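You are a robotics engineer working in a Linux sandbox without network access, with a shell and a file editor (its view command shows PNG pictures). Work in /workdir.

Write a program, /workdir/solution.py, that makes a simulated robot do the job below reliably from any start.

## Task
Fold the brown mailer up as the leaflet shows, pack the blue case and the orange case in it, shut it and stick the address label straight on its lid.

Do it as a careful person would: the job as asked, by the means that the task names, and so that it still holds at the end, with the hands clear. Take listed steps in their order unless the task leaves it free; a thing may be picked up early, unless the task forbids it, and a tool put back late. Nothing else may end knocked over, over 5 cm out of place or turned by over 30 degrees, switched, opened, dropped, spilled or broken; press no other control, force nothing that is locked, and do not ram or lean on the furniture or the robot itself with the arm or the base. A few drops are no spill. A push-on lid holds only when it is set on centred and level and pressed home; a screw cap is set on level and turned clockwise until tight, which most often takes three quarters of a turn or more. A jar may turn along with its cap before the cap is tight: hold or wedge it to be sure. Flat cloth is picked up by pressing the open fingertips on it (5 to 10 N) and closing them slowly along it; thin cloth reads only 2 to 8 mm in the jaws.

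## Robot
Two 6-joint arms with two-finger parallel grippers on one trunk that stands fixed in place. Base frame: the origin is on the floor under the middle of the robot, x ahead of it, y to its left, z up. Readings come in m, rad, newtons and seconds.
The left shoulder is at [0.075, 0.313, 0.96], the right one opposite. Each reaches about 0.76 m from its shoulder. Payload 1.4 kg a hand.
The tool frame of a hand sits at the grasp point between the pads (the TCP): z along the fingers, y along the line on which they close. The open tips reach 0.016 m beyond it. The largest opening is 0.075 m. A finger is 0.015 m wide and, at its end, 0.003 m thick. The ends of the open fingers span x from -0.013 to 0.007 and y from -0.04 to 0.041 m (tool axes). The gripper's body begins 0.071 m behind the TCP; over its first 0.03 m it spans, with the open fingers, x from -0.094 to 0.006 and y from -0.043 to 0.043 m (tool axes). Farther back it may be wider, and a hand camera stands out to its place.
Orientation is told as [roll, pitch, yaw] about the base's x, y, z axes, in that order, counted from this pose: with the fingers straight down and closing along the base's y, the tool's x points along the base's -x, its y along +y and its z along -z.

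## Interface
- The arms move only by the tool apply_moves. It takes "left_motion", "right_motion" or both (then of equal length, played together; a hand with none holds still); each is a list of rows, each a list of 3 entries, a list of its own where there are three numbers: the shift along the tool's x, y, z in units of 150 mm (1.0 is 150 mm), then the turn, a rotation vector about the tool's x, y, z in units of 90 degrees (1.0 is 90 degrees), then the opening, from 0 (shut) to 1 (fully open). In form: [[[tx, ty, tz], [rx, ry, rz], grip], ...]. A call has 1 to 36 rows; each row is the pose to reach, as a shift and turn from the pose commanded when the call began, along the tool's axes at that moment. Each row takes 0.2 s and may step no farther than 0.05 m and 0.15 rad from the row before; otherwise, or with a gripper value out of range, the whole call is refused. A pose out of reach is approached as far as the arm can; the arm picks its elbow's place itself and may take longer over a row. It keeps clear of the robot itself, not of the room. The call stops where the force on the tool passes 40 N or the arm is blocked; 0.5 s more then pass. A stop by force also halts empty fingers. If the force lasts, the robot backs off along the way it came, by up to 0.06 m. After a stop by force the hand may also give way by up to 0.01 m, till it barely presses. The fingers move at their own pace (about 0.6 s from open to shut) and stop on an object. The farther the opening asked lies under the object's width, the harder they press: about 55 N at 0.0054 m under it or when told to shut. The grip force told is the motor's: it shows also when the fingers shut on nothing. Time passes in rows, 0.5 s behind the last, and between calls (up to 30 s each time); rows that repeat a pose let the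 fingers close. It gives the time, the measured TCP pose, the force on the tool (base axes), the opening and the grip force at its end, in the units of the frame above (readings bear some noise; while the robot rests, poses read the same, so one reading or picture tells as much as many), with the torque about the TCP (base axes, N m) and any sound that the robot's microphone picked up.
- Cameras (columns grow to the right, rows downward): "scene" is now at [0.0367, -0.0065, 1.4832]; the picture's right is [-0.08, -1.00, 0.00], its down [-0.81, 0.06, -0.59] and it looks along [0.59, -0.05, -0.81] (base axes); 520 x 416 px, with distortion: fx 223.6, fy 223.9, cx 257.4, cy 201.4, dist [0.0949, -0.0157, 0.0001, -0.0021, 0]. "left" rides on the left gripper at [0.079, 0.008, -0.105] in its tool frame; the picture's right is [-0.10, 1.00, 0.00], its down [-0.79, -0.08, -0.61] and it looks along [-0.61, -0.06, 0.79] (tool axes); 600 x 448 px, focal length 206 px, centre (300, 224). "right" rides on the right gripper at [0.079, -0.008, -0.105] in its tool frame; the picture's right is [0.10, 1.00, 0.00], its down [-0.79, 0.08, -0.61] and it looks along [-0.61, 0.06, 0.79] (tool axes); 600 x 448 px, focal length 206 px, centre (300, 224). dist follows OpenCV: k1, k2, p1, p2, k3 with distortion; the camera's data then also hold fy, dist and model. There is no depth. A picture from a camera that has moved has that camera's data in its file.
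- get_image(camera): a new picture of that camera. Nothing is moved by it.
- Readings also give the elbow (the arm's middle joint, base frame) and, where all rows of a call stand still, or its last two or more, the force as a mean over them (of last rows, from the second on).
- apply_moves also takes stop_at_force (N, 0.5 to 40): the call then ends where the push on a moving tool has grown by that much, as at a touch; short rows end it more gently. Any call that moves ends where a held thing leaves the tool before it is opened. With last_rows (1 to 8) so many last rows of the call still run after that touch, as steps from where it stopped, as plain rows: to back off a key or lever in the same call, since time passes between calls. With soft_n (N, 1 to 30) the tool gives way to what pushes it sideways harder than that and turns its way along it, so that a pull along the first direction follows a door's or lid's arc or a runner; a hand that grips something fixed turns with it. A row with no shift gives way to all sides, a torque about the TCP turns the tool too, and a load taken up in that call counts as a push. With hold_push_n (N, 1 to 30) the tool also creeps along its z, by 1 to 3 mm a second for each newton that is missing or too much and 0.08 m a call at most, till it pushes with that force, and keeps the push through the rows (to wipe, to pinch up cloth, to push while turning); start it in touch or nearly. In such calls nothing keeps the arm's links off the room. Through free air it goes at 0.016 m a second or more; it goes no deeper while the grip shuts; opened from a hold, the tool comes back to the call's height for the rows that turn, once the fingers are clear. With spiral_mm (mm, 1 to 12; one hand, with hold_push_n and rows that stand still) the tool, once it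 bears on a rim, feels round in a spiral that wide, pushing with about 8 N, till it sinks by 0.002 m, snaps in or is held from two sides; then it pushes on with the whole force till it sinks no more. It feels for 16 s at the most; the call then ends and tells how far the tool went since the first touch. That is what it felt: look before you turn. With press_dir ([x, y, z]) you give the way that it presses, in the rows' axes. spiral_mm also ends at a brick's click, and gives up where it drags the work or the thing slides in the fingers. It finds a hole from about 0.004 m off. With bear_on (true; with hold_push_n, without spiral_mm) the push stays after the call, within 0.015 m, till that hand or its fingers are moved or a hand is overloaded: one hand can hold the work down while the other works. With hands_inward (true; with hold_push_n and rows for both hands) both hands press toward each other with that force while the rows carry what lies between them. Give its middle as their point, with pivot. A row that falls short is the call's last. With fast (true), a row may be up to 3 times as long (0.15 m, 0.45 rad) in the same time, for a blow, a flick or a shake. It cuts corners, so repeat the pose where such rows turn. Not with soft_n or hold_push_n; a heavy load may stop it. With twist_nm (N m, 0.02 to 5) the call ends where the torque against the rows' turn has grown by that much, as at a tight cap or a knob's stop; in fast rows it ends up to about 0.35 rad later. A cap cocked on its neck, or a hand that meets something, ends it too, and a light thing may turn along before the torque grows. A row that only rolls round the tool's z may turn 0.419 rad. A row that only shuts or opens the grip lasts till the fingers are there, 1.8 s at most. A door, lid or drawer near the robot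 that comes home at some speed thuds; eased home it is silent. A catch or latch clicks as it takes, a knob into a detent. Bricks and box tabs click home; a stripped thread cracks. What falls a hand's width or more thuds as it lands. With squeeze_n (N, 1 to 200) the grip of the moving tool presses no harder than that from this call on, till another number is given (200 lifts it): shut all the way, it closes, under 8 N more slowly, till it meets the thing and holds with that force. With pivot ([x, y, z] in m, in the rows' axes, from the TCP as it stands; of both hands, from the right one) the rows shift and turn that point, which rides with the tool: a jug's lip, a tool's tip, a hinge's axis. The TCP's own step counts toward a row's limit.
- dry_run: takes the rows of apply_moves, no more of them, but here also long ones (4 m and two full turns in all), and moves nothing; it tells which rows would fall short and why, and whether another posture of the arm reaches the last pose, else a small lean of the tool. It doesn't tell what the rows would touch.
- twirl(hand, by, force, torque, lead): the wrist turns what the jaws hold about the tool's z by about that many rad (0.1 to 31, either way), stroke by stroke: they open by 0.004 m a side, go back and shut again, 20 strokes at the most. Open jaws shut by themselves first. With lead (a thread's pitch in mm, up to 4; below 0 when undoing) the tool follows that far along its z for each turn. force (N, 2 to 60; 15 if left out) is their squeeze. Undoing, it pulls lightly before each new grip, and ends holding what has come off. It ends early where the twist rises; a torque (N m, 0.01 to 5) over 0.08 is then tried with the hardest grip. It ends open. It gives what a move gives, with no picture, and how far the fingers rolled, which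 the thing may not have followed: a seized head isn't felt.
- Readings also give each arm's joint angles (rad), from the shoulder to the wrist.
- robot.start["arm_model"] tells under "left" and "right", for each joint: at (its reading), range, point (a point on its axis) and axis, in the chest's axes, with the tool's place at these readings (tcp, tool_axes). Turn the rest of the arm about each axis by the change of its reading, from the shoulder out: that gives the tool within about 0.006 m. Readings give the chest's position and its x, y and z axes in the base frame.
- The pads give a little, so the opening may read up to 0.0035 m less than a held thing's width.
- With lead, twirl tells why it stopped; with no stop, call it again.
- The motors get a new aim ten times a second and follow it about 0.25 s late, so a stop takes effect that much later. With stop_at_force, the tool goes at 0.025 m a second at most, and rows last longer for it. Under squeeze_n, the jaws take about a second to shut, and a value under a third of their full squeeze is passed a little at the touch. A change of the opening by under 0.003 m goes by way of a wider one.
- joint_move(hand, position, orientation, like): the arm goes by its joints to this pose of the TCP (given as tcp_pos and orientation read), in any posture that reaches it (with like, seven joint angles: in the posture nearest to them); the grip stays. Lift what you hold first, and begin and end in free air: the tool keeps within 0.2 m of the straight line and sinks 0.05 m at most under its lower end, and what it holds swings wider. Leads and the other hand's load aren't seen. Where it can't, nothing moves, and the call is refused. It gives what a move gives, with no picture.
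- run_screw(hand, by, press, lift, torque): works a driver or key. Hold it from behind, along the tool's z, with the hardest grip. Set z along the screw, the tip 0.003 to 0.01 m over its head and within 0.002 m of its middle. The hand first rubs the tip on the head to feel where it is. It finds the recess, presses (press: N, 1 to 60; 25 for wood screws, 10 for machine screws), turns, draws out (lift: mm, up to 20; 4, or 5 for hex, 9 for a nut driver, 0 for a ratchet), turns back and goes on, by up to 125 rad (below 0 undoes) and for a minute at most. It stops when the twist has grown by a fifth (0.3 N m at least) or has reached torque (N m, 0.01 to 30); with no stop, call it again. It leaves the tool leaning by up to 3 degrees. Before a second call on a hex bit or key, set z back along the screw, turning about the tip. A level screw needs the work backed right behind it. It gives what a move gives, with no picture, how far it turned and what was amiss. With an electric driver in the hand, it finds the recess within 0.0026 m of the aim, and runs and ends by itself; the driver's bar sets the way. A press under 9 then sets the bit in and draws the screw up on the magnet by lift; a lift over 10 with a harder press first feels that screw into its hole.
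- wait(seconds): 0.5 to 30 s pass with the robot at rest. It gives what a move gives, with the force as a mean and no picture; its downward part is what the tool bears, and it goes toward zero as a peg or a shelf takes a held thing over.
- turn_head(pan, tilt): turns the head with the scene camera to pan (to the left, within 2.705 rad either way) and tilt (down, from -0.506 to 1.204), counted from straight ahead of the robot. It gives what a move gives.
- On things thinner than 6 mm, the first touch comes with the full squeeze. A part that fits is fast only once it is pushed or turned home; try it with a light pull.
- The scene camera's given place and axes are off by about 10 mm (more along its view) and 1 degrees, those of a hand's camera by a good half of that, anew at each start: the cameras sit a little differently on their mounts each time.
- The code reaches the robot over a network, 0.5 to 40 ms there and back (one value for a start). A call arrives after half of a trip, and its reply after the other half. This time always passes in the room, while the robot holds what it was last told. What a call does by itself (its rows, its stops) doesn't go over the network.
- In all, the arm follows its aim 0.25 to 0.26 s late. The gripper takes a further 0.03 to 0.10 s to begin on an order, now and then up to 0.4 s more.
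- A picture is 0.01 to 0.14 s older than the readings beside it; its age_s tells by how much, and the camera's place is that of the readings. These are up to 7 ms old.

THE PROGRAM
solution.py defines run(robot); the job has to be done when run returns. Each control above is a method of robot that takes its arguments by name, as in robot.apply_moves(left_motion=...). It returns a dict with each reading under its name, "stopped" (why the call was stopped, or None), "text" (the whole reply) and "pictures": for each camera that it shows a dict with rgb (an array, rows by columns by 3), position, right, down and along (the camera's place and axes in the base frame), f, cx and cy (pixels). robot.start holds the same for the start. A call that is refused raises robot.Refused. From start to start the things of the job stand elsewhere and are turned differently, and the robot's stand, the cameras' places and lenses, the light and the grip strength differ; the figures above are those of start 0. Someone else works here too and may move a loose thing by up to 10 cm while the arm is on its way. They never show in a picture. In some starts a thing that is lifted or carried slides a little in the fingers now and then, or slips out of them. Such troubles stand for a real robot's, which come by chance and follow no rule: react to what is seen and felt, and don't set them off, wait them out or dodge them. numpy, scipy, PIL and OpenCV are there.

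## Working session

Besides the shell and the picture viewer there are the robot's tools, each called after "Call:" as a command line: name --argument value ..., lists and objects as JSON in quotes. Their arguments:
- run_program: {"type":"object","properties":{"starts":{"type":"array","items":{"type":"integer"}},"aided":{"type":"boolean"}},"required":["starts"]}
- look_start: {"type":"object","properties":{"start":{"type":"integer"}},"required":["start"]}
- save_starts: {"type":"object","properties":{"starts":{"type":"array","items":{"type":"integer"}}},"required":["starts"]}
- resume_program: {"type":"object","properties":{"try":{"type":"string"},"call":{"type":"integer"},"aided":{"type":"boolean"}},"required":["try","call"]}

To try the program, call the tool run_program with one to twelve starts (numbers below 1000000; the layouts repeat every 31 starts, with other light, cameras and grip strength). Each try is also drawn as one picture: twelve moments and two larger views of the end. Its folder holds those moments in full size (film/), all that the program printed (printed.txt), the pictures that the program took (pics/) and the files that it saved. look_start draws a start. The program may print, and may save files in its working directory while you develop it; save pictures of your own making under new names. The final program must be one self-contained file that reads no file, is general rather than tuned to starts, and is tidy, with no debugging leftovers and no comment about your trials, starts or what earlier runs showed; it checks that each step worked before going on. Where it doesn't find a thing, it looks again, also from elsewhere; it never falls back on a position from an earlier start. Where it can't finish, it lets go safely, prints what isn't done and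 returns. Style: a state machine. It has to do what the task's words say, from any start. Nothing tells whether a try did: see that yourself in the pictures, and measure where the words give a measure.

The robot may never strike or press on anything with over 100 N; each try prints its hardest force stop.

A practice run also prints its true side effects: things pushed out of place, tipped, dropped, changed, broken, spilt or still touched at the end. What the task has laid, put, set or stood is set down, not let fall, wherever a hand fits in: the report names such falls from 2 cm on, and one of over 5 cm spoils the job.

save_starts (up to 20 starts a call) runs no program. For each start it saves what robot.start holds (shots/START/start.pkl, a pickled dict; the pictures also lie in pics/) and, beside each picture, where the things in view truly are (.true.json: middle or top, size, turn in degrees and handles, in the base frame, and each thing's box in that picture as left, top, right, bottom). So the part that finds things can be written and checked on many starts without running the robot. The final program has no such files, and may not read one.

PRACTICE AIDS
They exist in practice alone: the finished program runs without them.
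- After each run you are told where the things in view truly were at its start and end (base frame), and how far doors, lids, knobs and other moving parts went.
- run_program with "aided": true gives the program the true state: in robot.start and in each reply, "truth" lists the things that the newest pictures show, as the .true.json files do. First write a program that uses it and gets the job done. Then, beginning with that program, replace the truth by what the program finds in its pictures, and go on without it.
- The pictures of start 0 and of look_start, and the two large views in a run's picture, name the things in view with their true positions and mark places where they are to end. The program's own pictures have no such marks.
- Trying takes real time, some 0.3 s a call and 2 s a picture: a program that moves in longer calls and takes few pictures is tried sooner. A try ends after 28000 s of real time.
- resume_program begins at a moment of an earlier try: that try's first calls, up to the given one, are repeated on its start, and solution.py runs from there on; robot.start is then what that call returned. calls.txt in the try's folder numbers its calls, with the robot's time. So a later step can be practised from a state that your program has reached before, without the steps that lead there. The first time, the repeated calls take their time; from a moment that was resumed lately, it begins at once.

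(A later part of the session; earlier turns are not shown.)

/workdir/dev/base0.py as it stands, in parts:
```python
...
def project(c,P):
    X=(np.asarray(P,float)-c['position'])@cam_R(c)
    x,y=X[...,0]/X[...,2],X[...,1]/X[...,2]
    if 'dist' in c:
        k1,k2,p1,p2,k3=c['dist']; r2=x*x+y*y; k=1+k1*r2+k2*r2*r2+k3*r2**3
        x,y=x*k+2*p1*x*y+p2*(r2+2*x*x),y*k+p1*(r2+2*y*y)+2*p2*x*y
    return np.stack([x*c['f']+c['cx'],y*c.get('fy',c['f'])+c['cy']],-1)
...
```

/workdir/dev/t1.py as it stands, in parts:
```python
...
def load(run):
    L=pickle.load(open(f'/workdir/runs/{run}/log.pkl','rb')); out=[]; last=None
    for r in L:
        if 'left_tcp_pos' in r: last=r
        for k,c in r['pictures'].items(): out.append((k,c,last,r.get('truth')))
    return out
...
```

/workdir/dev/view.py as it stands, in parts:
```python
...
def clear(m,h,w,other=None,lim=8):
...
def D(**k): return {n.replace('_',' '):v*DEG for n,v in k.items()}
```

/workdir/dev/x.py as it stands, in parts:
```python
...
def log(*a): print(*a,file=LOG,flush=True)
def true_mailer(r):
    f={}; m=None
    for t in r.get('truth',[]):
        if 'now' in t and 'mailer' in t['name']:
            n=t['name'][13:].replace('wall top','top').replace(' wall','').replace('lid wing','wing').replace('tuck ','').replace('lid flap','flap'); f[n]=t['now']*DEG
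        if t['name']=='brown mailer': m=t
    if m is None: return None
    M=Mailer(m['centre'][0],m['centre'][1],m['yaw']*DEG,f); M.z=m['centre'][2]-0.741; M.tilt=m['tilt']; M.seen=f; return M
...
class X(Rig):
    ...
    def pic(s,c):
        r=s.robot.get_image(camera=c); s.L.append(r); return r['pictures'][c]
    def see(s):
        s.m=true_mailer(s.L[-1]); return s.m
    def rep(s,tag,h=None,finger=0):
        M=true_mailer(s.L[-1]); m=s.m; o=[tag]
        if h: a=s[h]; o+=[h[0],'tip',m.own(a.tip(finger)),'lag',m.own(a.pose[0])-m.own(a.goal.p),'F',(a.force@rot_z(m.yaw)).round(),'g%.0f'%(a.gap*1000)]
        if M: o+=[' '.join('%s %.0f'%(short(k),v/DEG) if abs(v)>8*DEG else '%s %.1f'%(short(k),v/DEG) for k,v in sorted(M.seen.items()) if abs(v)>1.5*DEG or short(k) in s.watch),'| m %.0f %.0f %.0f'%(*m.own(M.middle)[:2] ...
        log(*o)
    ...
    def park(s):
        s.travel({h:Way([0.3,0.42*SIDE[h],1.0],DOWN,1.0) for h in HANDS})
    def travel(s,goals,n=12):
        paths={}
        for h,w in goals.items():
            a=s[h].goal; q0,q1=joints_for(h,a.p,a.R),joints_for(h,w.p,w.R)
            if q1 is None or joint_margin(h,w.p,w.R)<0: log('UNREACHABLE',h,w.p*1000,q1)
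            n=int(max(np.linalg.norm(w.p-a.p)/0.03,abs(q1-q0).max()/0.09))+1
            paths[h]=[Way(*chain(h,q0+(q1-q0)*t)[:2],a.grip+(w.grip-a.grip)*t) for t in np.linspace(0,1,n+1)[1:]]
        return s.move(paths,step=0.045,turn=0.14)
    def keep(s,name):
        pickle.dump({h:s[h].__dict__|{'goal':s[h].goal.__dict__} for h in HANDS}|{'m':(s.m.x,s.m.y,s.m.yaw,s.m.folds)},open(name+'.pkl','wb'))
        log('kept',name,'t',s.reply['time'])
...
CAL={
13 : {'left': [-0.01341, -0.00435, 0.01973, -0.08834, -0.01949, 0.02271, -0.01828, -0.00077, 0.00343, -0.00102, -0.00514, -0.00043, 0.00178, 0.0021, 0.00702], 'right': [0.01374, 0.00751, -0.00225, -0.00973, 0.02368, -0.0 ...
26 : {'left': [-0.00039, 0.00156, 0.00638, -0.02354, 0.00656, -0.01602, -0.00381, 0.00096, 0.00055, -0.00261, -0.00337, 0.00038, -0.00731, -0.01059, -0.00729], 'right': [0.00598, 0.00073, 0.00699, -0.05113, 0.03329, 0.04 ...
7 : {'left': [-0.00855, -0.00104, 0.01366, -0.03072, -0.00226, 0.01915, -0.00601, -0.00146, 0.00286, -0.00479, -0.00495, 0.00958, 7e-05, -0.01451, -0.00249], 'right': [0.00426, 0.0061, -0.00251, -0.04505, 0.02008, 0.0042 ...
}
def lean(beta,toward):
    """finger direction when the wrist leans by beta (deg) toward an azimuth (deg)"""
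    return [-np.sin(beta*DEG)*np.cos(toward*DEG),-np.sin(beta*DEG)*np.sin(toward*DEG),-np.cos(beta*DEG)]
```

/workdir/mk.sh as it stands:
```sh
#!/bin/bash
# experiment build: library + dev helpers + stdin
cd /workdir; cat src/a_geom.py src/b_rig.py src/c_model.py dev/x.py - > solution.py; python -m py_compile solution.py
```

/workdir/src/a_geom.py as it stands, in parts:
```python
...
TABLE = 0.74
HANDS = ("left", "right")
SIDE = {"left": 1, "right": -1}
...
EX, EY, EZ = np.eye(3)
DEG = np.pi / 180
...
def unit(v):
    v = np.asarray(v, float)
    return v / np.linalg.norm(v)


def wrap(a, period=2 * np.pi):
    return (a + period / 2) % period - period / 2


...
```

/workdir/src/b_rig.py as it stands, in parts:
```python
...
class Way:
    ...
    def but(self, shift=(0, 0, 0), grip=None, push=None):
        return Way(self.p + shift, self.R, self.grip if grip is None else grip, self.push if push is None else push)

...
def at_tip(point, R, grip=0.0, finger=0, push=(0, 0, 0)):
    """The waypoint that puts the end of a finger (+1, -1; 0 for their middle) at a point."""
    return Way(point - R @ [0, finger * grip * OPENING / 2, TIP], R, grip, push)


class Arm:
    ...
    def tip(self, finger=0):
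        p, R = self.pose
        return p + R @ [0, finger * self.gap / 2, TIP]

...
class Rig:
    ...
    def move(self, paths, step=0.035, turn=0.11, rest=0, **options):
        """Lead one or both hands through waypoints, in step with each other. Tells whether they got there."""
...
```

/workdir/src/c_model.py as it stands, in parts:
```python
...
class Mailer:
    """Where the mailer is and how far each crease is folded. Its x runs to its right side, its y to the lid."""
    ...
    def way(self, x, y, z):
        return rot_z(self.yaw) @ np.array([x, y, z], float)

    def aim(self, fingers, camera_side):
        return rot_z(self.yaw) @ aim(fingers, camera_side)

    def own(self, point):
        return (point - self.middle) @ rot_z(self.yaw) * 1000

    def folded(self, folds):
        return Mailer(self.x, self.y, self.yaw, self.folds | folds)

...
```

Call:
run_program --starts '[13]' --aided true

```text
start 13: the program ran to its end; ended at 44 s after 38 calls; force stops 0; side effects: none; picture: runs/023_start13/film.png
truly, at the start (base frame, m): brown mailer middle [0.431, -0.007, 0.741], turned -88.0 degrees; blue case middle [0.578, 0.268, 0.748], turned 11.0 degrees; brown mailer inside top [0.435, -0.006, 0.743], turned -88.0 degrees; orange case middle [0.593, 0.175, 0.748], turned 90.0 degrees; address label middle [0.512, -0.339, 0.815], turned -79.0 degrees; brown mailer right front ear middle [0.359, -0.11, 0.741], turned to -0.0 degrees (shut 90.0, open 0.0); brown mailer right outer wall middle [0.434, -0.118, 0.741], turned to -0.0 degrees (shut 90.0, open 0.0); brown mailer front wall middle [0.354, -0.009, 0.741], turned to 0.0 degrees (shut 90.0, open 0.0); brown mailer right wall top middle [0.435, -0.148, 0.741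], turned to -0.0 degrees (shut 90.0, open 0.0); brown mailer left front ear middle [0.352, 0.092, 0.741], turned to -0.0 degrees (shut 90.0, open 0.0); brown mailer right inner wall middle [0.436, -0.178, 0.741], turned to -0.0 degrees (shut 90.0, open 0.0); brown mailer left inner wall middle [0.426, 0.165, 0.741], turned to -0.0 degrees (shut 90.0, open 0.0); brown mailer left wall top middle [0.427, 0.135, 0.741], turned to -0.0 degrees (shut 90.0, open 0.0); brown mailer left outer wall middle [0.428, 0.104, 0.741], turned to -0.0 degrees (shut 90.0, open 0.0); brown mailer right back ear middle [0.51, -0.106, 0.741], turned to 0.0 degrees (shut 90.0, open 0.0); brown mailer back wall middle [0.508, -0.004, 0.741], turned to -0.0 degrees (shut 90.0, open 0.0)
truly, at the end (base frame, m): brown mailer middle [0.43, 0.016, 0.742], turned -89.0 degrees; blue case middle [0.581, 0.278, 0.748], turned 10.0 degrees; brown mailer inside top [0.434, 0.016, 0.743], turned -89.0 degrees; orange case middle [0.593, 0.215, 0.748], turned 94.0 degrees; address label middle [0.512, -0.339, 0.815], turned -79.0 degrees; yellow lead middle [0.363, 0.462, 0.743]; green lead middle [0.447, 0.462, 0.743]; yellow plug middle [0.34, 0.588, 0.747], turned 5.0 degrees; yellow plug middle [0.386, 0.588, 0.747], turned 1.0 degrees; green plug middle [0.424, 0.588, 0.747], turned 177.0 degrees; green plug middle [0.47, 0.588, 0.747], turned 1.0 degrees; label feeder middle [0.559, -0.33, 0.777], turned -79.0 degrees; brown mailer left inner wall middle [0.429, 0.188, 0.742], turned to 0.1 degrees (shut 90.0, open 0.0); brown mailer left wall top middle [0.429, 0.158, 0.742], turned to 0.5 degrees (shut 90.0, open 0.0); brown mailer right inner wall middle [0.432, -0.155, 0.742], turned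 to 0.1 degrees (shut 90.0, open 0.0); brown mailer left front ear middle [0.354, 0.117, 0.742], turned to 0.1 degrees (shut 90.0, open 0.0)
truly, parts that move: brown mailer right front ear turns from 90 (shut) to 0 (open) degrees: -0 at the start, -0 to 0.2 on the way, 0.2 at the end; brown mailer right outer wall turns from 90 (shut) to 0 (open) degrees: -0 at the start, -0.1 to 0.1 on the way, 0 at the end; brown mailer front wall turns from 90 (shut) to 0 (open) degrees: 0 at the start, 0 to 0.2 on the way, 0.2 at the end; brown mailer right wall top turns from 90 (shut) to 0 (open) degrees: -0 at the start, -0.1 to -0 on the way, -0.1 at the end; brown mailer left front ear turns from 90 (shut) to 0 (open) degrees: -0 at the start, -0 to 0.1 on the way, 0.1 at the end; brown mailer right inner wall turns from 90 (shut) to 0 (open) degrees: -0 at the start, -0 to 0.2 on the way, 0.1 at the end; brown mailer left inner wall turns from 90 (shut) to 0 (open) degrees: -0 at the start, -0 to 0.1 on the way, 0.1 at the end; brown mailer left wall top turns from 90 (shut) to 0 (open) degrees: -0 at the start, -0 to 0.5 on the way, 0.5 at the end
```

```bash
cd /workdir && cat $(ls -d runs/*|tail -1)/log.txt | cut -c1-400
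```

```text
['brown mailer', 'blue case', 'brown mailer inside', 'orange case', 'address label', 'yellow lead', 'green lead', 'yellow plug', 'yellow plug', 'green plug', 'green plug', 'label feeder', 'brown mailer right inner wall', 'brown mailer left inner wall', 'brown mailer right wall top', 'brown mailer left wall top']
down -0.2 own margin ends at x=0.11 right hand would fall short: row 26, 27, 28, 29, 30, 31, 32 (row 26: the arm would meet the robot's body; short by 0.01 m and 0.0 rad; no clear posture reaches the last pose from here)
down -0.1 own margin ends at x=0.11 right hand would fall short: row 27, 28, 29, 30, 31, 32 (row 27: the arm would meet the robot's body; short by 0.011 m and 0.0 rad; no clear posture reaches the last pose from here)
down 0 own margin ends at x=0.11 right hand would fall short: row 27, 28, 29, 30, 31, 32 (row 27: the arm would meet the robot's body; short by 0.011 m and 0.0 rad; no clear posture reaches the last pose from here)
down 0.1 own margin ends at x=0.11 right hand would fall short: row 1, 2, 3, 4, 5, 27, 28, 29, 30, 31, 32 (row 1: the arm can't take that pose from this posture; short by 0.048 m and 0.0 rad; no clear posture reaches the last pose from here)
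pitch50 -0.2 own margin ends at x=0.11 right hand would fall short: row 11, 12, 13, 14, 15, 16, 17, 18, 19, 20, 21, 22, 23, 24, 25, 26, 27, 28, 29, 30, 31, 32 (row 11: the arm would meet the robot's body; short by 0.004 m and 0.0 rad; no clear posture reaches the last pose from here)
pitch50 -0.1 own margin ends at x=0.11 right hand would fall short: row 11, 12, 13, 14, 15, 16, 17, 18, 19, 20, 21, 22, 23, 24, 25, 26, 27, 28, 29, 30, 31, 32 (row 11: the arm would meet the robot's body; short by 0.004 m and 0.0 rad; no clear posture reaches the last pose from here)
pitch50 0 own margin ends at x=0.11 right hand would fall short: row 11, 12, 13, 14, 15, 16, 17, 18, 19, 20, 21, 22, 23, 24, 25, 26, 27, 28, 29, 30, 31, 32 (row 11: the arm would meet the robot's body; short by 0.004 m and 0.0 rad; no clear posture reaches the last pose from here)
pitch50 0.1 own margin ends at x=0.11 right hand would fall short: row 11, 12, 13, 14, 15, 16, 17, 18, 19, 20, 21, 22, 23, 24, 25, 26, 27, 28, 29, 30, 31, 32 (row 11: the arm would meet the robot's body; short by 0.004 m and 0.0 rad; no clear posture reaches the last pose from here)
diag50 -0.2 own margin ends at x=0.28 right hand would fall short: row 11, 12, 13, 14, 15, 16, 17, 18, 19, 20, 21, 22, 23, 24, 25, 26, 27, 28, 29, 30, 31, 32 (row 11: the arm would meet the robot's body; short by 0.006 m and 0.0 rad; no clear posture reaches the last pose from here)
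diag50 -0.1 own margin ends at x=0.26 right hand would fall short: row 11, 12, 13, 14, 15, 16, 17, 18, 19, 20, 21, 22, 23, 24, 25, 26, 27, 28, 29, 30, 31, 32 (row 11: the arm would meet the robot's body; short by 0.006 m and 0.0 rad; no clear posture reaches the last pose from here)
diag50 0 own margin ends at x=0.11 right hand would fall short: row 11, 12, 13, 14, 15, 16, 17, 18, 19, 20, 21, 22, 23, 24, 25, 26, 27, 28, 29, 30, 31, 32 (row 11: the arm would meet the robot's body; short by 0.006 m and 0.0 rad; no clear posture reaches the last pose from here)
diag50 0.1 own margin ends at x=0.11 right hand would fall short: row 11, 12, 13, 14, 15, 16, 17, 18, 19, 20, 21, 22, 23, 24, 25, 26, 27, 28, 29, 30, 31, 32 (row 11: the arm would meet the robot's body; short by 0.005 m and 0.0 rad; no clear posture reaches the last pose from here)
side50 -0.2 own margin ends at x=0.11 right hand would fall short: row 17, 18, 19, 20, 21, 22, 23, 24, 25, 26, 27, 28, 29, 30, 31, 32 (row 17: the arm would meet the robot's body; short by 0.007 m and 0.0 rad; no clear posture reaches the last pose from here)
side50 -0.1 own margin ends at x=0.14 right hand would fall short: row 17, 18, 19, 20, 21, 22, 23, 24, 25, 26, 27, 28, 29, 30, 31, 32 (row 17: the arm would meet the robot's body; short by 0.007 m and 0.0 rad; no clear posture reaches the last pose from here)
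side50 0 own margin ends at x=0.11 right hand would fall short: row 17, 18, 19, 20, 21, 22, 23, 24, 25, 26, 27, 28, 29, 30, 31, 32 (row 17: the arm would meet the robot's body; short by 0.006 m and 0.0 rad; no clear posture reaches the last pose from here)
side50 0.1 own margin ends at x=0.11 right hand would fall short: row 17, 18, 19, 20, 21, 22, 23, 24, 25, 26, 27, 28, 29, 30, 31, 32 (row 17: the arm would meet the robot's body; short by 0.007 m and 0.0 rad; no clear posture reaches the last pose from here)
down r tip [ 0.7 -1.   3.2] lag [ 0.6 -1.   0.2] F [-3.  2. 10.] g75  | m 0 0 0 
turned -12 floor r tip [ 0.8 -3.2  2.9] lag [ 0.7 -3.1 -0.1] F [ 1. -1.  6.] g75  | m 0 0 0 
down r tip [171.8  -3.7   2.8] lag [-0.1 -3.5 -0.2] F [-0. -2.  8.] g75  | m 0 0 0 
turned -12 inner r tip [168.7  -1.5   2.9] lag [-3.1 -1.4 -0.1] F [ 0. -0.  6.] g75  | m 0 11 -4 
two hands 60 0.427 0.026 30.000000000000004
  | m -32 -16 30 
two hands -60 0.43 0.016 -27.0
  | m 10 -2 -27 
```

```bash
cd /workdir && ./mk.sh <<'E'
def run(robot):
    b=X(robot,CAL[13]); b.park(); robot.turn_head(pan=0,tilt=1.0); b.pic('scene'); m=b.see()
    def pose(h,c,a,push=0,z=0.003,ff=0,r=0.11):
        s=SIDE[h]; return at_tip(np.array([c[0]-s*r*np.sin(a),c[1]+s*r*np.cos(a),TABLE+z]),aim(lean(25,s*125),[-1,0,0]),0,push=[-s*ff*np.cos(a),-s*ff*np.sin(a),-push])
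    for turn,F,ff in ((-40,6,0),(40,3,0),(-40,6,-3.5),(40,1.5,0)):
        m=b.see(); c=np.array([m.x,m.y]); a=turn*DEG
        b.travel({h:pose(h,c,-a/2,z=0.04) for h in HANDS}); b.move({h:[pose(h,c,-a/2,z=0.008),pose(h,c,-a/2,F)] for h in HANDS},step=0.012)
        p0={h:m.own(b[h].tip()) for h in HANDS}; log('turn',turn,F,ff)
        for ks in ((.1,.2,.3),(.4,.5,.6,.7,.8,.9,1)):
            b.move({h:[pose(h,c,a*(k-.5),F,ff=ff) for k in ks] for h in HANDS}); M=true_mailer(b.L[-1])
            b.rep('k %.1f'%ks[-1],'left'); b.rep('     ','right'); log('      slip',[M.own(b[h].tip())-p0[h] for h in HANDS])
        b.move({h:[pose(h,c,a/2),pose(h,c,a/2,z=0.04)] for h in HANDS}); b.rep('end')
E
```

```text
(no output)
```

Call:
run_program --starts '[13]' --aided true

```text
start 13: the program ran to its end; ended at 33 s after 23 calls; force stops 0; side effects: none; picture: runs/024_start13/film.png
truly, at the start (base frame, m): brown mailer middle [0.431, -0.007, 0.741], turned -88.0 degrees; blue case middle [0.578, 0.268, 0.748], turned 11.0 degrees; brown mailer inside top [0.435, -0.006, 0.743], turned -88.0 degrees; orange case middle [0.593, 0.175, 0.748], turned 90.0 degrees; address label middle [0.512, -0.339, 0.815], turned -79.0 degrees; brown mailer right front ear middle [0.359, -0.11, 0.741], turned to -0.0 degrees (shut 90.0, open 0.0); brown mailer right outer wall middle [0.434, -0.118, 0.741], turned to -0.0 degrees (shut 90.0, open 0.0); brown mailer front wall middle [0.354, -0.009, 0.741], turned to 0.0 degrees (shut 90.0, open 0.0); brown mailer right wall top middle [0.435, -0.148, 0.741], turned to -0.0 degrees (shut 90.0, open 0.0); brown mailer left front ear middle [0.352, 0.092, 0.741], turned to -0.0 degrees (shut 90.0,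 open 0.0); brown mailer right inner wall middle [0.436, -0.178, 0.741], turned to -0.0 degrees (shut 90.0, open 0.0); brown mailer left inner wall middle [0.426, 0.165, 0.741], turned to -0.0 degrees (shut 90.0, open 0.0); brown mailer left wall top middle [0.427, 0.135, 0.741], turned to -0.0 degrees (shut 90.0, open 0.0); brown mailer left outer wall middle [0.428, 0.104, 0.741], turned to -0.0 degrees (shut 90.0, open 0.0); brown mailer right back ear middle [0.51, -0.106, 0.741], turned to 0.0 degrees (shut 90.0, open 0.0); brown mailer back wall middle [0.508, -0.004, 0.741], turned to -0.0 degrees (shut 90.0, open 0.0)
truly, at the end (base frame, m): brown mailer middle [0.454, 0.0, 0.742], turned -97.0 degrees; blue case middle [0.578, 0.268, 0.748], turned 11.0 degrees; brown mailer inside top [0.458, 0.0, 0.743], turned -97.0 degrees; orange case middle [0.614, 0.182, 0.748], turned 95.0 degrees; address label middle [0.512, -0.339, 0.815], turned -79.0 degrees; brown mailer left front ear middle [0.39, 0.11, 0.742], turned to 0.0 degrees (shut 90.0, open 0.0); brown mailer right back ear middle [0.517, -0.109, 0.742], turned to 0.1 degrees (shut 90.0, open 0.0); brown mailer right outer wall middle [0.441, -0.11, 0.742], turned to -0.0 degrees (shut 90.0, open 0.0); brown mailer right wall top middle [0.438, -0.14, 0.742], turned to 0.5 degrees (shut 90.0, open 0.0); brown mailer left outer wall middle [0.466, 0.111, 0.742], turned to 0.0 degrees (shut 90.0, open 0.0); brown mailer right inner wall middle [0.434, -0.17, 0.742], turned to -0.0 degrees (shut 90.0, open 0.0); brown mailer left wall top middle [0.47, 0.141, 0.742], turned to 0.3 degrees (shut 90.0, open 0.0); brown mailer front wall middle [0.378, 0.009, 0.742], turned to 0.1 degrees (shut 90.0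, open 0.0); brown mailer left inner wall middle [0.473, 0.171, 0.742], turned to 0.2 degrees (shut 90.0, open 0.0); brown mailer right lid wing middle [0.595, -0.108, 0.742], turned to 0.0 degrees (shut 90.0, open 0.0); brown mailer right front ear middle [0.367, -0.092, 0.742], turned to 0.1 degrees (shut 90.0, open 0.0)
truly, parts that move: brown mailer right front ear turns from 90 (shut) to 0 (open) degrees: -0 at the start, -0 to 0.1 on the way, 0.1 at the end; brown mailer right outer wall turns from 90 (shut) to 0 (open) degrees: -0 at the start, -0 to -0 on the way, -0 at the end; brown mailer front wall turns from 90 (shut) to 0 (open) degrees: 0 at the start, 0 to 0.1 on the way, 0.1 at the end; brown mailer right wall top turns from 90 (shut) to 0 (open) degrees: -0 at the start, -0 to 0.5 on the way, 0.5 at the end; brown mailer left front ear turns from 90 (shut) to 0 (open) degrees: -0 at the start, -0 to 0.1 on the way, 0 at the end; brown mailer right inner wall turns from 90 (shut) to 0 (open) degrees: -0 at the start, -0 to -0 on the way, -0 at the end; brown mailer left inner wall turns from 90 (shut) to 0 (open) degrees: -0 at the start, -0 to 0.2 on the way, 0.2 at the end; brown mailer left wall top turns from 90 (shut) to 0 (open) degrees: -0 at the start, -0 to 0.6 on the way, 0.3 at the end
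```

```bash
cd /workdir && cat > l <<'E'
#!/bin/bash
cat $(ls -d /workdir/runs/*|tail -1)/log.txt | cut -c1-260
E
chmod +x l; ./l
```

```text
turn -40 6 0
k 0.3 l tip [-107.8  -39.1    1.4] lag [  1.4 -26.   -1.3] F [-1. -4.  9.] g0  | m -0 -1 -1 
      r tip [107.2  26.9   4.8] lag [-2.2 14.6  1.5] F [-1.  4.  3.] g0  | m -0 -1 -1 
      slip [array([ 0.9,  1.2, -0.9]), array([-0.3,  0.1,  1.3])]
k 1.0 l tip [-107.2   -4.2    0.9] lag [ -5.2 -42.8  -1.7] F [-2. -6. 11.] g0  | m 8 -4 -19 
      r tip [113.  -19.5   5.3] lag [10.3 20.5  2.1] F [2. 3. 4.] g0  | m 8 -4 -19 
      slip [array([-0.9,  3.8, -1.4]), array([-2.7, -9.8,  1.8])]
end  | m 10 2 -24 
turn 40 3 0
k 0.3 l tip [-110.2  -20.8    3.5] lag [-3.3  5.5  0.5] F [0. 2. 1.] g0  | m -2 -1 3 
      r tip [111.5   7.9   4. ] lag [  4.6 -17.5   1.2] F [ 0. -2.  5.] g0  | m -2 -1 3 
      slip [array([ 3.1, -6.7,  0.4]), array([ 1.1,  0.9, -0.4])]
k 1.0 l tip [-91.4 -65.8   3.6] lag [-9.2  7.4  0.5] F [-1.  1.  1.] g0  | m -14 8 20 
      r tip [90.3 52.2  3.8] lag [  8.3 -20.1   1. ] F [ 1. -3.  6.] g0  | m -14 8 20 
      slip [array([ 14.3, -35.6,   0.4]), array([ 0.7,  3.7, -0.6])]
end  | m -15 9 21 
turn -40 6 -3.5
k 0.3 l tip [-112.   -21.2    2.1] lag [-3.3 -3.7 -0.8] F [-0. -4.  6.] g0  | m 2 2 -9 
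      r tip [110.4  15.3   3.6] lag [ 1.7 -1.9  0.6] F [-0.  2.  6.] g0  | m 2 2 -9 
      slip [array([-2.1,  4.4, -0.2]), array([-0.1, -6.3, -0.1])]
k 1.0 l tip [-105.4   39.5    2.8] lag [-1.3  3.5 -0.2] F [ 0. -2.  3.] g0  | m 5 2 -36 
      r tip [104.6 -37.    4.7] lag [ 0.7 -1.1  1.7] F [1. 4. 7.] g0  | m 5 2 -36 
      slip [array([-4.4, 10.6,  0.5]), array([-1.5, -9.4,  1. ])]
end  | m 5 2 -36 
turn 40 1.5 0
k 0.3 l tip [-99.2 -50.1   3.5] lag [-2.9  3.   0.5] F [-1.  0.  0.] g0  | m -5 1 4 
      r tip [101.9  41.6   4.3] lag [  5.5 -10.9   1.4] F [ 1. -2.  3.] g0  | m -5 1 4 
      slip [array([ 5.8, -8.5,  0.9]), array([ 1.4,  0.6, -0.3])]
k 1.0 l tip [-62.9 -88.6   3.4] lag [-2.8  3.4  0.3] F [-1.  1.  0.] g0  | m -13 -4 30 
      r tip [63.9 83.6  4.5] lag [ 3.9 -8.   1.6] F [ 2. -3.  3.] g0  | m -13 -4 30 
      slip [array([ 18.3, -12.4,   0.8]), array([ 2.8,  5.1, -0.1])]
end  | m -13 -3 30 
```

```bash
cd /workdir && cat dev/t1.py | head -40; ls runs/023_start13/pics; python - <<'E'
import sys; sys.path.insert(0,'/workdir/dev')
from t1 import *
import json
def cam(f):
    c=json.load(open(f[:-4]+'.json')); c['rgb']=cv2.imread(f)[...,::-1]
    for k in('position','right','down','along'): c[k]=np.array(c[k])
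    return c
ims=[]
for f in (sorted(glob.glob('runs/023_start13/pics/*scene.png'))[-1],sorted(glob.glob('runs/008_start26/pics/*scene.png'))[-1]):
    c=cam(f); Y,X=np.meshgrid(np.arange(0.75,-0.55,-0.0012),np.arange(0.85,0.12,-0.0012)); uv=project(c,np.stack([X,Y,X*0+.74],-1)).astype(np.float32)
    im=cv2.remap(c['rgb'][...,::-1].copy(),uv[...,0],uv[...,1],cv2.INTER_CUBIC)
    for x in np.arange(.2,.85,.1):
        for y in np.arange(-.5,.75,.1): cv2.circle(im,(int((0.75-y)/.0012),int((.85-x)/.0012)),2,(0,0,255) if abs(y)<.01 or abs(x-.4)<.01 else (255,0,0),-1)
    ims.append(im)
cv2.imwrite('my/a.png',np.vstack(ims))
E
```

```text
import sys; sys.path.insert(0,'/workdir/dev')
from base0 import *
def load(run):
    L=pickle.load(open(f'/workdir/runs/{run}/log.pkl','rb')); out=[]; last=None
    for r in L:
        if 'left_tcp_pos' in r: last=r
        for k,c in r['pictures'].items(): out.append((k,c,last,r.get('truth')))
    return out
def true_pose(truths):
    T={}
    for tr in truths:
        for t in tr or []: T[t['name'][13:]]=t if t['name'].startswith('brown') else T.get(t['name'][13:])
    return T
def morth(c,m,x0,x1,y0,y1,res):
    X,Y=np.meshgrid(np.arange(x0,x1,res),np.arange(y1,y0,-res))
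    a=np.radians(m[2]); W=np.stack([m[0]+np.cos(a)*X-np.sin(a)*Y,m[1]+np.sin(a)*X+np.cos(a)*Y,np.full_like(X,0.743)],-1)
    uv=project(c,W).astype(np.float32); return cv2.remap(c['rgb'][...,::-1],uv[...,0],uv[...,1],cv2.INTER_CUBIC)
if __name__=='__main__':
    P=load('008_start13')
    o=[cv2.putText(morth(c,(0.431,-0.007,-88),-0.23,0.23,-0.14,0.28,0.002),str(i)+k[0],(3,18),0,0.6,(0,255,0),2) for i,(k,c,_,_) in enumerate(P)][:42]
    cv2.imwrite('/workdir/my/a.png',np.vstack([np.hstack(o[i:i+7]) for i in range(0,42,7)]))
000_left.json
000_left.png
000_right.json
000_right.png
000_scene.json
000_scene.png
003_scene.json
003_scene.png
044_scene.json
044_scene.pngTraceback (most recent call last):
  File "<stdin>", line 9, in <module>
NameError: name 'glob' is not defined. Did you forget to import 'glob'?
```

View /workdir/my/a.png

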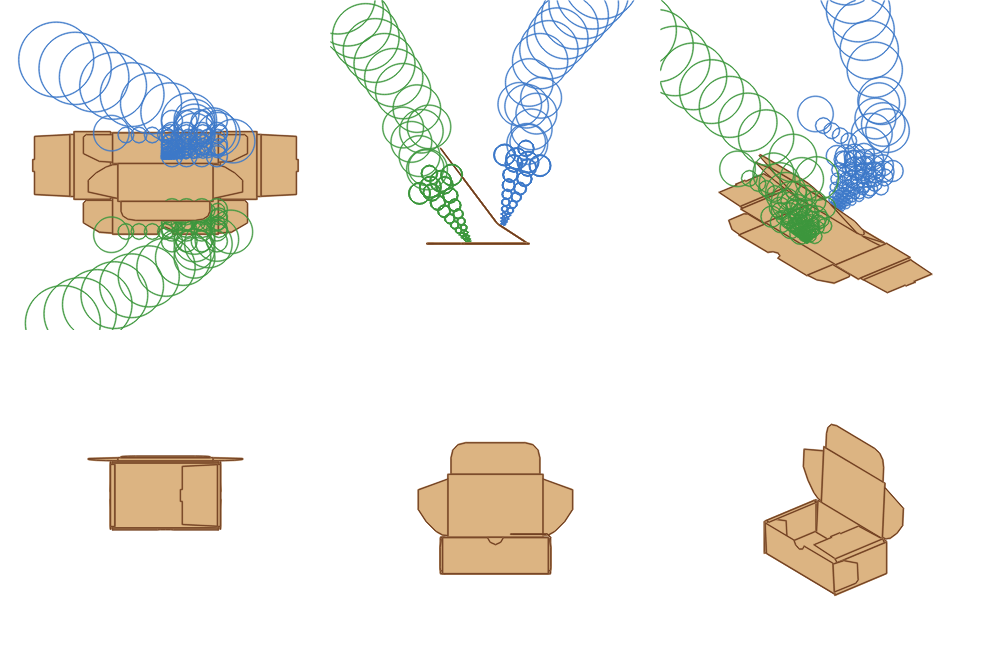

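```bash
cd /workdir && python - <<'E'
import sys,glob; sys.path.insert(0,'/workdir/dev')
from t1 import *
import json
def cam(f):
    c=json.load(open(f[:-4]+'.json')); c['rgb']=cv2.imread(f)[...,::-1]
    for k in('position','right','down','along'): c[k]=np.array(c[k])
    return c
ims=[]
for f in (sorted(glob.glob('runs/023_start13/pics/*scene.png'))[-1],sorted(glob.glob('runs/008_start26/pics/*scene.png'))[-1]):
    c=cam(f); Y,X=np.meshgrid(np.arange(0.75,-0.55,-0.0014),np.arange(0.85,0.12,-0.0014)); uv=project(c,np.stack([X,Y,X*0+.74],-1)).astype(np.float32)
    im=cv2.remap(c['rgb'][...,::-1].copy(),uv[...,0],uv[...,1],cv2.INTER_CUBIC)
    for x in np.arange(.2,.85,.1):
        for y in np.arange(-.5,.75,.1): cv2.circle(im,(int((0.75-y)/.0014),int((.85-x)/.0014)),2,(0,0,255) if abs(y)<.01 or abs(x-.4)<.01 else (255,0,0),-1)
    ims.append(im)
cv2.imwrite('my/a.png',np.vstack(ims))
E
```

```text
(no output)
```

View /workdir/my/a.png

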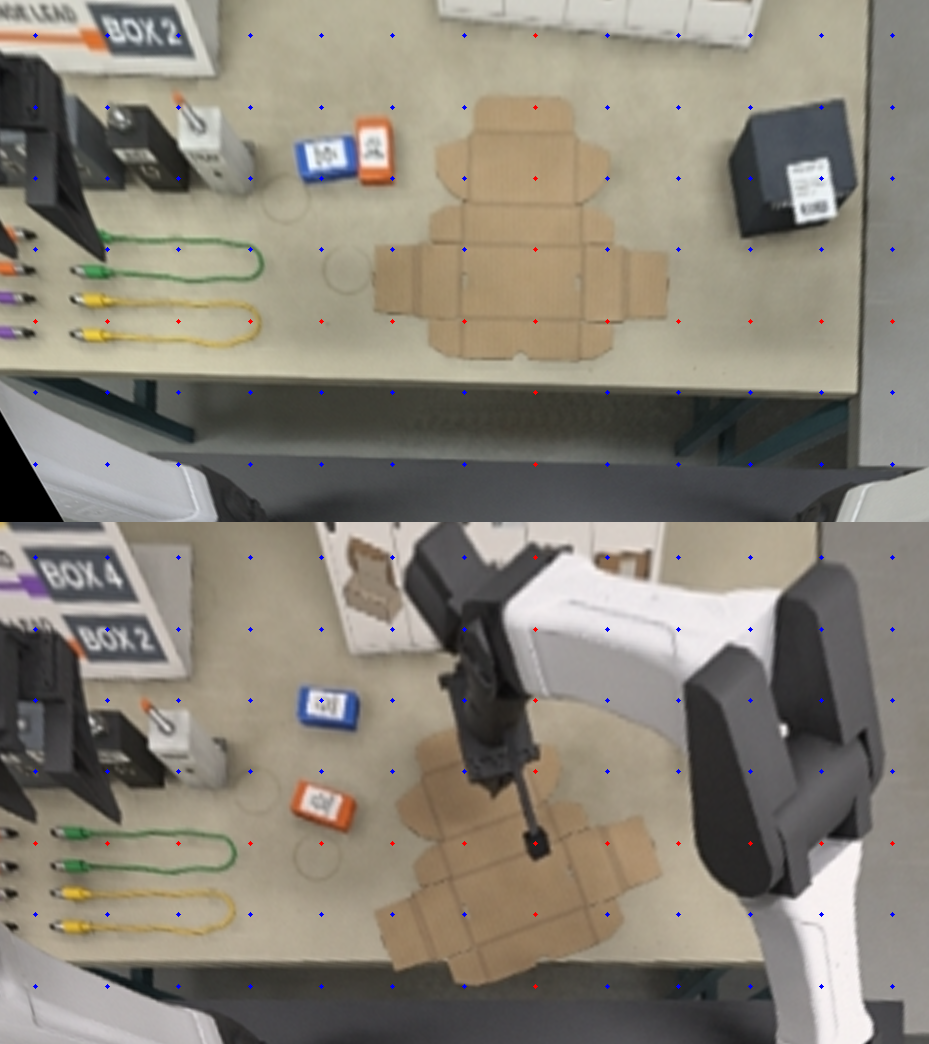

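```bash
cd /workdir && cat >> dev/x.py <<'E'
def drag(b,to,pts=None,R=None,F=6):
    m=b.see(); a=wrap(to[2]*DEG-m.yaw); mid=Mailer(0,0,m.yaw+a/2)
    pts=pts or {h:mid.own(mid.middle+[0,0.088*SIDE[h],0])[:2] for h in HANDS}
    R=R or {h:aim(lean(25,SIDE[h]*125),[-1,0,0]) for h in HANDS}
    at=lambda h,k,z=3:Mailer(m.x+(to[0]-m.x)*k,m.y+(to[1]-m.y)*k,m.yaw+a*k).at(*pts[h],z)
    W=lambda h,k,z=3,F=0,mu=0:at_tip(at(h,k,z),R[h],0,push=mu*F*unit(at(h,k+.01)-at(h,k))-F*EZ)
    b.travel({h:W(h,0,70) for h in HANDS}); b.move({h:[W(h,0,8),W(h,0,3,F)] for h in HANDS},step=0.015)
    n=int(max(np.linalg.norm(at(h,1)-at(h,0)) for h in HANDS)/0.012)+1
    b.move({h:[W(h,k,3,F,0.62) for k in np.linspace(0,1.04,n+1)] for h in HANDS},rest=1)
    b.move({h:[W(h,1.04,3,F),W(h,1.04),W(h,1.04,70)] for h in HANDS}); m=b.see(); log('dragged',to,m.x,m.y,m.yaw/DEG)
def hold(b,h,x,y,R,F=18,g=0.0,z=3):
    w=at_tip(b.m.at(x,y,z),R,g)
    b.travel({h:w.but([0,0,.07])}); b.move({h:[w.but([0,0,.012]),w.but([0,0,.004]),w,w.but(push=[0,0,-F])]},step=0.02); b.rep('hold',h); b.see()
def unhold(b,h,up=0.08):
    w=b[h].goal.but(push=[0,0,0]); b.move({h:[w,w.but([0,0,up])]})
E
sed -i "s/.replace('lid wing','wing')/.replace('lid wing','wing').replace('lid tuck flap','flap')/" dev/x.py
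python - <<'E'
import sys; sys.path.insert(0,'/workdir/dev')
from view import *
def lean(beta,toward): return [-np.sin(beta*DEG)*np.cos(toward*DEG),-np.sin(beta*DEG)*np.sin(toward*DEG),-np.cos(beta*DEG)]
m=Mailer(0.46,0.02,0)
hold=at_tip(m.at(-15,-40,3),m.aim(lean(30,-90),[-1,0,0]))
def W(th,r,beta,off=0,g=0.0,x=-15):
    t=th*DEG; return at_tip(m.at(x,49.4+r*np.cos(t)+off*np.sin(t),1.5+r*np.sin(t)-off*np.cos(t)),m.aim(lean(beta,90),[-1,0,0]),g,1)
for th,r,beta,lid in ((0,205,10,0),(3,190,50,0),(10,130,58,5),(20,80,60,20),(35,45,60,20),(60,42,60,10),(90,42,45,10),(120,42,30,5),(147,42,15,-20)):
    mm=m.folded(D(back=th,lid=lid)); w=W(th,r,beta,4); print(th,r,beta,clear(mm,'left',w,hold),'|',clear(mm,'right',hold))
E
```

```text
0 205 10 jm 0.80, flap:fing11 3, other 279 | jm 0.95, floor:tip -1, front:fing11 4
3 190 50 jm 0.56, flap:fing11 -2, other 276 | jm 0.95, floor:tip -1, front:fing11 4
10 130 58 jm 0.54, lid:fing-8 -4, flap:fing-44 -9, other 216 | jm 0.95, floor:tip -1, front:fing11 4
20 80 60 jm 0.49, lid:fing-60 2, flap:body -15, right wing:fing-60 7, other 164 | jm 0.95, floor:tip -1, front:fing11 4
35 45 60 jm 0.49, back:fing6 -2, lid:fing6 -2, flap:body 1, right wing:body 3, other 127 | jm 0.95, floor:tip -1, front:fing11 4
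60 42 60 jm 0.50, back:tip 0, lid:fing6 4, other 116 | jm 0.95, floor:tip -1, front:fing11 4
90 42 45 jm 0.78, back:tip 1, lid:fing6 6, other 97 | jm 0.95, floor:tip -1, front:fing11 4
120 42 30 jm 0.90, back:tip 2, other 75 | jm 0.95, floor:tip -1, front:fing11 4
147 42 15 jm 0.70, back:tip 2, other 55 | jm 0.95, floor:tip -1, front:fing11 4, lid:body -5, flap:body -6, right wing:body 2
```

```bash
cd /workdir && ./mk.sh <<'E'
def run(robot):
    b=X(robot,CAL[13]); b.park(); robot.turn_head(pan=0,tilt=1.0); b.pic('scene'); m=b.see()
    drag(b,(0.47,0.03,-45)); drag(b,(0.47,0.03,0)); b.park(); b.pic('scene'); m=b.see(); log(list(m.seen))
    b.keep('yaw0')
    hold(b,'left',-20,20,m.aim(lean(35,100),[-1,0,0])); m=b.m; b.watch=('front',)
    h='right'; f=-1
    def W(th,r,beta,off=0,g=0.6,N=0,down=0,x=-35,T=0):
        t=th*DEG
        return at_tip(m.at(x,-49.4-r*np.cos(t)-off*np.sin(t),1.5+r*np.sin(t)-off*np.cos(t)),m.aim(lean(beta,-90),[-1,0,0]),g,f,push=m.way(0,N*np.cos(t)+T*np.sin(t),T*np.cos(t)-N*np.sin(t)-down))
    mv=lambda *w,**k: b.move({h:list(w)},**k)
    B=5
    b.travel({h:W(0,62,B,-50)})
    for N,th in ((5,22),(5,30),(5,35)):
        mv(W(0,62,B,-6),W(0,62,B,0,down=2),W(0,54,B,0,N=N,down=3),step=0.01); b.rep('in',h,f)
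        mv(W(th/2,54,B,1,N=N,T=1.5),W(th,54,B,1,N=N,T=2),step=0.05); b.rep('flick %d'%th,h,f)
        mv(W(th,66,B),W(0,66,B,-10)); b.rep('released',h,f)
E
```

```text
(no output)
```

Call:
run_program --starts '[13]' --aided true

```text
start 13: the program ran to its end; ended at 46 s after 25 calls; force stops 0; side effects: pin mailer is still touched; picture: runs/025_start13/film.png
truly, at the start (base frame, m): brown mailer middle [0.431, -0.007, 0.741], turned -88.0 degrees; blue case middle [0.578, 0.268, 0.748], turned 11.0 degrees; brown mailer inside top [0.435, -0.006, 0.743], turned -88.0 degrees; orange case middle [0.593, 0.175, 0.748], turned 90.0 degrees; address label middle [0.512, -0.339, 0.815], turned -79.0 degrees; brown mailer right front ear middle [0.359, -0.11, 0.741], turned to -0.0 degrees (shut 90.0, open 0.0); brown mailer right outer wall middle [0.434, -0.118, 0.741], turned to -0.0 degrees (shut 90.0, open 0.0); brown mailer front wall middle [0.354, -0.009, 0.741], turned to 0.0 degrees (shut 90.0, open 0.0); brown mailer right wall top middle [0.435, -0.148, 0.741], turned to -0.0 degrees (shut 90.0, open 0.0); brown mailer left front ear middle [0.352, 0.092, 0.741], turned to -0.0 degrees (shut 90.0, open 0.0); brown mailer right inner wall middle [0.436, -0.178, 0.741], turned to -0.0 degrees (shut 90.0, open 0.0); brown mailer left inner wall middle [0.426, 0.165, 0.741], turned to -0.0 degrees (shut 90.0, open 0.0); brown mailer left wall top middle [0.427, 0.135, 0.741], turned to -0.0 degrees (shut 90.0, open 0.0); brown mailer left outer wall middle [0.428, 0.104, 0.741], turned to -0.0 degrees (shut 90.0, open 0.0); brown mailer right back ear middle [0.51, -0.106, 0.741], turned to 0.0 degrees (shut 90.0, open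 0.0); brown mailer back wall middle [0.508, -0.004, 0.741], turned to -0.0 degrees (shut 90.0, open 0.0)
truly, at the end (base frame, m): brown mailer middle [0.479, 0.04, 0.741], turned -23.0 degrees; blue case middle [0.581, 0.315, 0.748], turned -14.0 degrees; brown mailer inside top [0.481, 0.043, 0.743], turned -23.0 degrees; orange case middle [0.472, 0.297, 0.748], turned 56.0 degrees; address label middle [0.512, -0.339, 0.815], turned -79.0 degrees; brown mailer front wall middle [0.45, -0.031, 0.741], turned to 0.0 degrees (shut 90.0, open 0.0); brown mailer back wall middle [0.509, 0.111, 0.742], turned to 0.1 degrees (shut 90.0, open 0.0); brown mailer left front ear middle [0.357, 0.009, 0.742], turned to 0.6 degrees (shut 90.0, open 0.0); brown mailer left back ear middle [0.415, 0.148, 0.742], turned to 0.4 degrees (shut 90.0, open 0.0); brown mailer left outer wall middle [0.377, 0.082, 0.742], turned to 0.3 degrees (shut 90.0, open 0.0); brown mailer left wall top middle [0.349, 0.094, 0.742], turned to 0.0 degrees (shut 90.0, open 0.0); brown mailer lid middle [0.538, 0.18, 0.742], turned to -0.0 degrees (shut 90.0, open 0.0); brown mailer right back ear middle [0.602, 0.07, 0.742], turned to 0.5 degrees (shut 90.0, open 0.0); brown mailer right outer wall middle [0.582, -0.003, 0.742], turned to 0.0 degrees (shut 90.0, open 0.0); brown mailer right front ear middle [0.544, -0.069, 0.742], turned to 0.7 degrees (shut 90.0, open 0.0); brown mailer left lid wing middle [0.453, 0.216, 0.742], turned to 0.2 degrees (shut 90.0, open 0.0)
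truly, parts that move: brown mailer right front ear turns from 90 (shut) to 0 (open) degrees: -0 at the start, -0 to 0.7 on the way, 0.7 at the end; brown mailer right outer wall turns from 90 (shut) to 0 (open) degrees: -0 at the start, -0 to 0.1 on the way, 0 at the end; brown mailer front wall turns from 90 (shut) to 0 (open) degrees: 0 at the start, 0 to 0.2 on the way, 0 at the end; brown mailer right wall top turns from 90 (shut) to 0 (open) degrees: -0 at the start, -0 to -0 on the way, 0 at the end; brown mailer left front ear turns from 90 (shut) to 0 (open) degrees: -0 at the start, -0 to 0.6 on the way, 0.6 at the end; brown mailer right inner wall turns from 90 (shut) to 0 (open) degrees: -0 at the start, -0 to -0 on the way, -0 at the end; brown mailer left inner wall turns from 90 (shut) to 0 (open) degrees: -0 at the start, -0 to -0 on the way, 0 at the end; brown mailer left wall top turns from 90 (shut) to 0 (open) degrees: -0 at the start, -0 to 0.1 on the way, 0 at the end
```

```bash
cd /workdir && ./l; cat $(ls -d runs/*|tail -1)/calls.txt | tr '\n' ';'
```

```text
dragged (0.47, 0.03, -45) 0.461 0.026 -58.00000000000001
dragged (0.47, 0.03, 0) 0.479 0.039 -23.0
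['left wing', 'left back ear', 'flap', 'left inner']
kept yaw0 t 25.1
hold l tip [-23.4  20.2   0.8] lag [-3.2  0.1 -2.1] F [ 1. -1. 18.] g0  | m 0 0 0 
in r tip [ -37.2 -102.8    1.3] lag [-1.9  0.7 -0. ] F [-1. -6.  1.] g45 front 0.0 | m 0 0 0 
flick 22 r tip [-35.2 -84.7  20.6] lag [-0.3 14.1  1. ] F [ 1.  1. -1.] g45 front 0.0 | m 0 0 0 
released r tip [ -34.4 -114.9   12.2] lag [0.5 0.4 0.8] F [ 1. -1.  2.] g45 front 0.0 | m 0 0 0 
in r tip [ -34.6 -102.2    1.1] lag [ 0.5  1.2 -0.2] F [-1. -6.  3.] g45 front 0.0 | m -0 1 0 
flick 30 r tip [-34.  -70.1  24.9] lag [ 0.5 25.1 -1.1] F [ 0.  1. -0.] g45 front 0.0 | m -0 1 0 
released r tip [ -34.7 -115.4   10.2] lag [ 0.2 -0.1 -1.3] F [-0. -1. -0.] g45 front 0.0 | m -0 1 0 
in r tip [ -36.2 -102.1    1.3] lag [-1.1  1.4  0. ] F [-2. -7.  4.] g45 front -0.0 | m -0 1 0 
flick 35 r tip [-32.2 -65.6  34.5] lag [ 2.1 26.9  4.7] F [0. 0. 0.] g45 front 0.0 | m -0 1 0 
released r tip [ -35.3 -114.1   11.7] lag [-0.4  1.4  0.1] F [-0.  1.  0.] g45 front 0.0 | m -0 1 0 
1 2.8 s apply_moves;2 3.8 s turn_head;3 3.8 s get_image;4 7.2 s apply_moves;5 9.1 s apply_moves;6 12.0 s apply_moves;7 13.5 s apply_moves;8 15.4 s apply_moves;9 17.3 s apply_moves;10 19.8 s apply_moves;11 21.3 s apply_moves;12 25.1 s apply_moves;13 25.2 s get_image;14 28.7 s apply_moves;15 31.2 s apply_moves;16 35.4 s apply_moves;17 37.7 s apply_moves;18 38.6 s apply_moves;19 39.7 s apply_moves;20 41.0 s apply_moves;21 41.9 s apply_moves;22 43.0 s apply_moves;23 44.4 s apply_moves;24 45.3 s apply_moves;25 46.4 s apply_moves;
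```

```bash
cd /workdir && for r in 013 014 015 017 018 022; do echo == $r; (cat runs/${r}_start13/log.txt 2>/dev/null || cat runs/${r}_start13/printed.txt) | grep -v '>>' | grep -E 'fw|fe' | sed 's/gap [0-9.]* //; s/ m \[.*//' | cut -c1-130 | head -12; done
```

```text
== 013
arc 10 r tip [ 22.6 -78.3  19. ] lag [-4.6 22.4  9. ] F [-0.5 -0.5  0.3] fw 1.2
arc 20 r tip [ 20.3 -72.   28. ] lag [-6.9 25.9  9. ] F [ 0.1 -0.8  0.3] fw 1.2
arc 30 r tip [ 22.8 -72.7  32.5] lag [-4.6 21.7  4.9] F [-0.5  0.1 -1.1] fw 1.1
arc 40 r tip [ 24.  -72.2  36.9] lag [-3.5 17.2  1.3] F [ 0.9 -1.  -0.7] fw 1.1
arc 50 r tip [ 24.8 -72.8  40.2] lag [-2.9 10.4 -2.3] F [-0.3 -0.2 -0.3] fw 1.1
released r tip [ 27.6 -98.9  59.3] lag [-0.4 -1.4  0.4] F [-1.2  1.1 -0.2] fw 1.1
waited r tip [ 27.8 -99.2  59.1] lag [-0.2 -1.7  0.1] F [ 0.2 -0.4 -0.2] fw 1.1
== 014
arc 4 r tip [  30.1 -101.9    4.1] lag [ 1.8  1.2 -1.1] F [-0.4 -3.8 -1.7] fw 1.3
arc 6 r tip [  30.2 -101.9    4.7] lag [ 1.9  1.2 -2.5] F [ 0.5 -4.6 -1.2] fw 1.8
arc 8 r tip [  30.1 -101.9    6.1] lag [ 1.9  0.8 -2.9] F [-0.5 -3.1 -0.5] fw 3.3
arc 12 r tip [  30.2 -101.8    8.4] lag [ 2.   0.5 -4.4] F [-0.7 -3.9 -1.7] fw 6
arc 20 r tip [ 21.2 -75.8  24.7] lag [-6.2 22.1  6.2] F [-0.2  0.4 -0.8] fw 0.6
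arc 30 r tip [ 22.  -74.5  30.5] lag [-5.3 19.7  3.2] F [-1.1  0.3 -0.5] fw 0.6
arc 40 r tip [ 25.2 -75.9  34.8] lag [-2.3 13.5 -0.8] F [ 0.2 -0.1  0.3] fw 0.6
arc 50 r tip [ 28.2 -76.3  36.6] lag [ 0.5  7.2 -6. ] F [-0.9  0.4  0.2] fw 0.6
released r tip [ 27.5 -96.7  59.2] lag [-0.3  0.6  0.3] F [ 1.5 -0.8 -0.8] fw 0.6
waited r tip [ 27.3 -96.4  59.5] lag [-0.5  0.9  0.6] F [-0.8 -0.8  0. ] fw 0.6
== 015
arc 0 r tip [121.6 -75.8   3.6] lag [-2.  -3.4  2.3] F [ 7.3  2.  -0.6] rfe 1.2
arc 5 r tip [121.8 -75.8   4.7] lag [-1.7 -3.5 -0.4] F [ 7.3  1.5 -0.5] fw 0.3 rfe 3.1
arc 10 r tip [121.9 -76.    7.2] lag [-1.  -3.8 -1.7] F [ 6.1 -0.2 -0.2] fw 0.3 rfe 6
arc 15 r tip [121.4 -76.    9. ] lag [-0.8 -3.9 -3.7] F [ 5.5  0.4 -0.3] fw 0.3 rfe 8
arc 20 r tip [121.3 -75.9  12.2] lag [ 0.3 -3.7 -4. ] F [ 6.5 -0.3  0.9] rfe 13
== 017
== 018
bent 90 l tip [-80.8  10.9  48.4] lag [4.6 0.9 4.9] F [-2.5 -2.6  1.9] lfe 0.5 liw 52 llw 0.3 low 22 lwt 12 rbe 1.0
  free l tip [-94.3  11.8  54. ] lag [6.6 1.8 3.5] F [ 0.7  1.7 -0.4] lfe 0.5 liw 23 llw 0.3 low 32 lwt 1.4 rbe 1.0
  free l tip [-94.3  11.8  54. ] lag [6.6 1.8 3.5] F [ 0.7  1.7 -0.4] lfe 0.5 liw 23 llw 0.3 low 32 lwt 1.4 rbe 1.0
== 022
arc 6 r tip [  30.5 -107.6    4.6] lag [ 2.4 -4.2 -1.2] F [ 1.2 -4.4  0.8] fw 2.4
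arc 11 r tip [  30.6 -107.5    8.1] lag [ 2.3 -4.7 -2.3] F [ 0.9 -3.6 -1.2] fw 6
arc 16 r tip [ 25.6 -89.7  15.5] lag [-2.2 11.1 -0.6] F [ 0.5 -1.4 -0.4] fw 0.3
arc 21 r tip [ 23.8 -81.4  22.5] lag [-3.7 17.2  1.1] F [ 0.4 -0.5  0.7] fw 0.3
arc 26 r tip [ 24.1 -81.   24.8] lag [-3.3 15.9 -0.6] F [ 0.3 -2.3  0.1] fw 0.3
released r tip [  28.7 -112.4   14.8] lag [ 0.8 -0.5  0.1] F [0.4 0.5 0.8] fw 0.3
arc 6 r tip [  31.3 -105.8    4. ] lag [ 3.1 -2.4 -1.9] F [ 0.5 -6.4 -0.7] fw 1.7
arc 11 r tip [  31.7 -105.4    7.2] lag [ 3.5 -2.7 -3.4] F [ 1.3 -5.7 -1. ] fw 4.7
arc 16 r tip [  32.4 -104.6   11.1] lag [ 4.2 -2.7 -4.1] F [ 2.5 -6.7 -0.4] fw 8
arc 6 r tip [  28.4 -104.     5.6] lag [ 0.6 -0.8 -0.6] F [ 1.7 -4.1 -0.5] fw 3.5
arc 11 r tip [  28.2 -103.7    8.3] lag [ 0.3 -1.4 -2.6] F [ 0.3 -3.3 -0.8] fw 6
```

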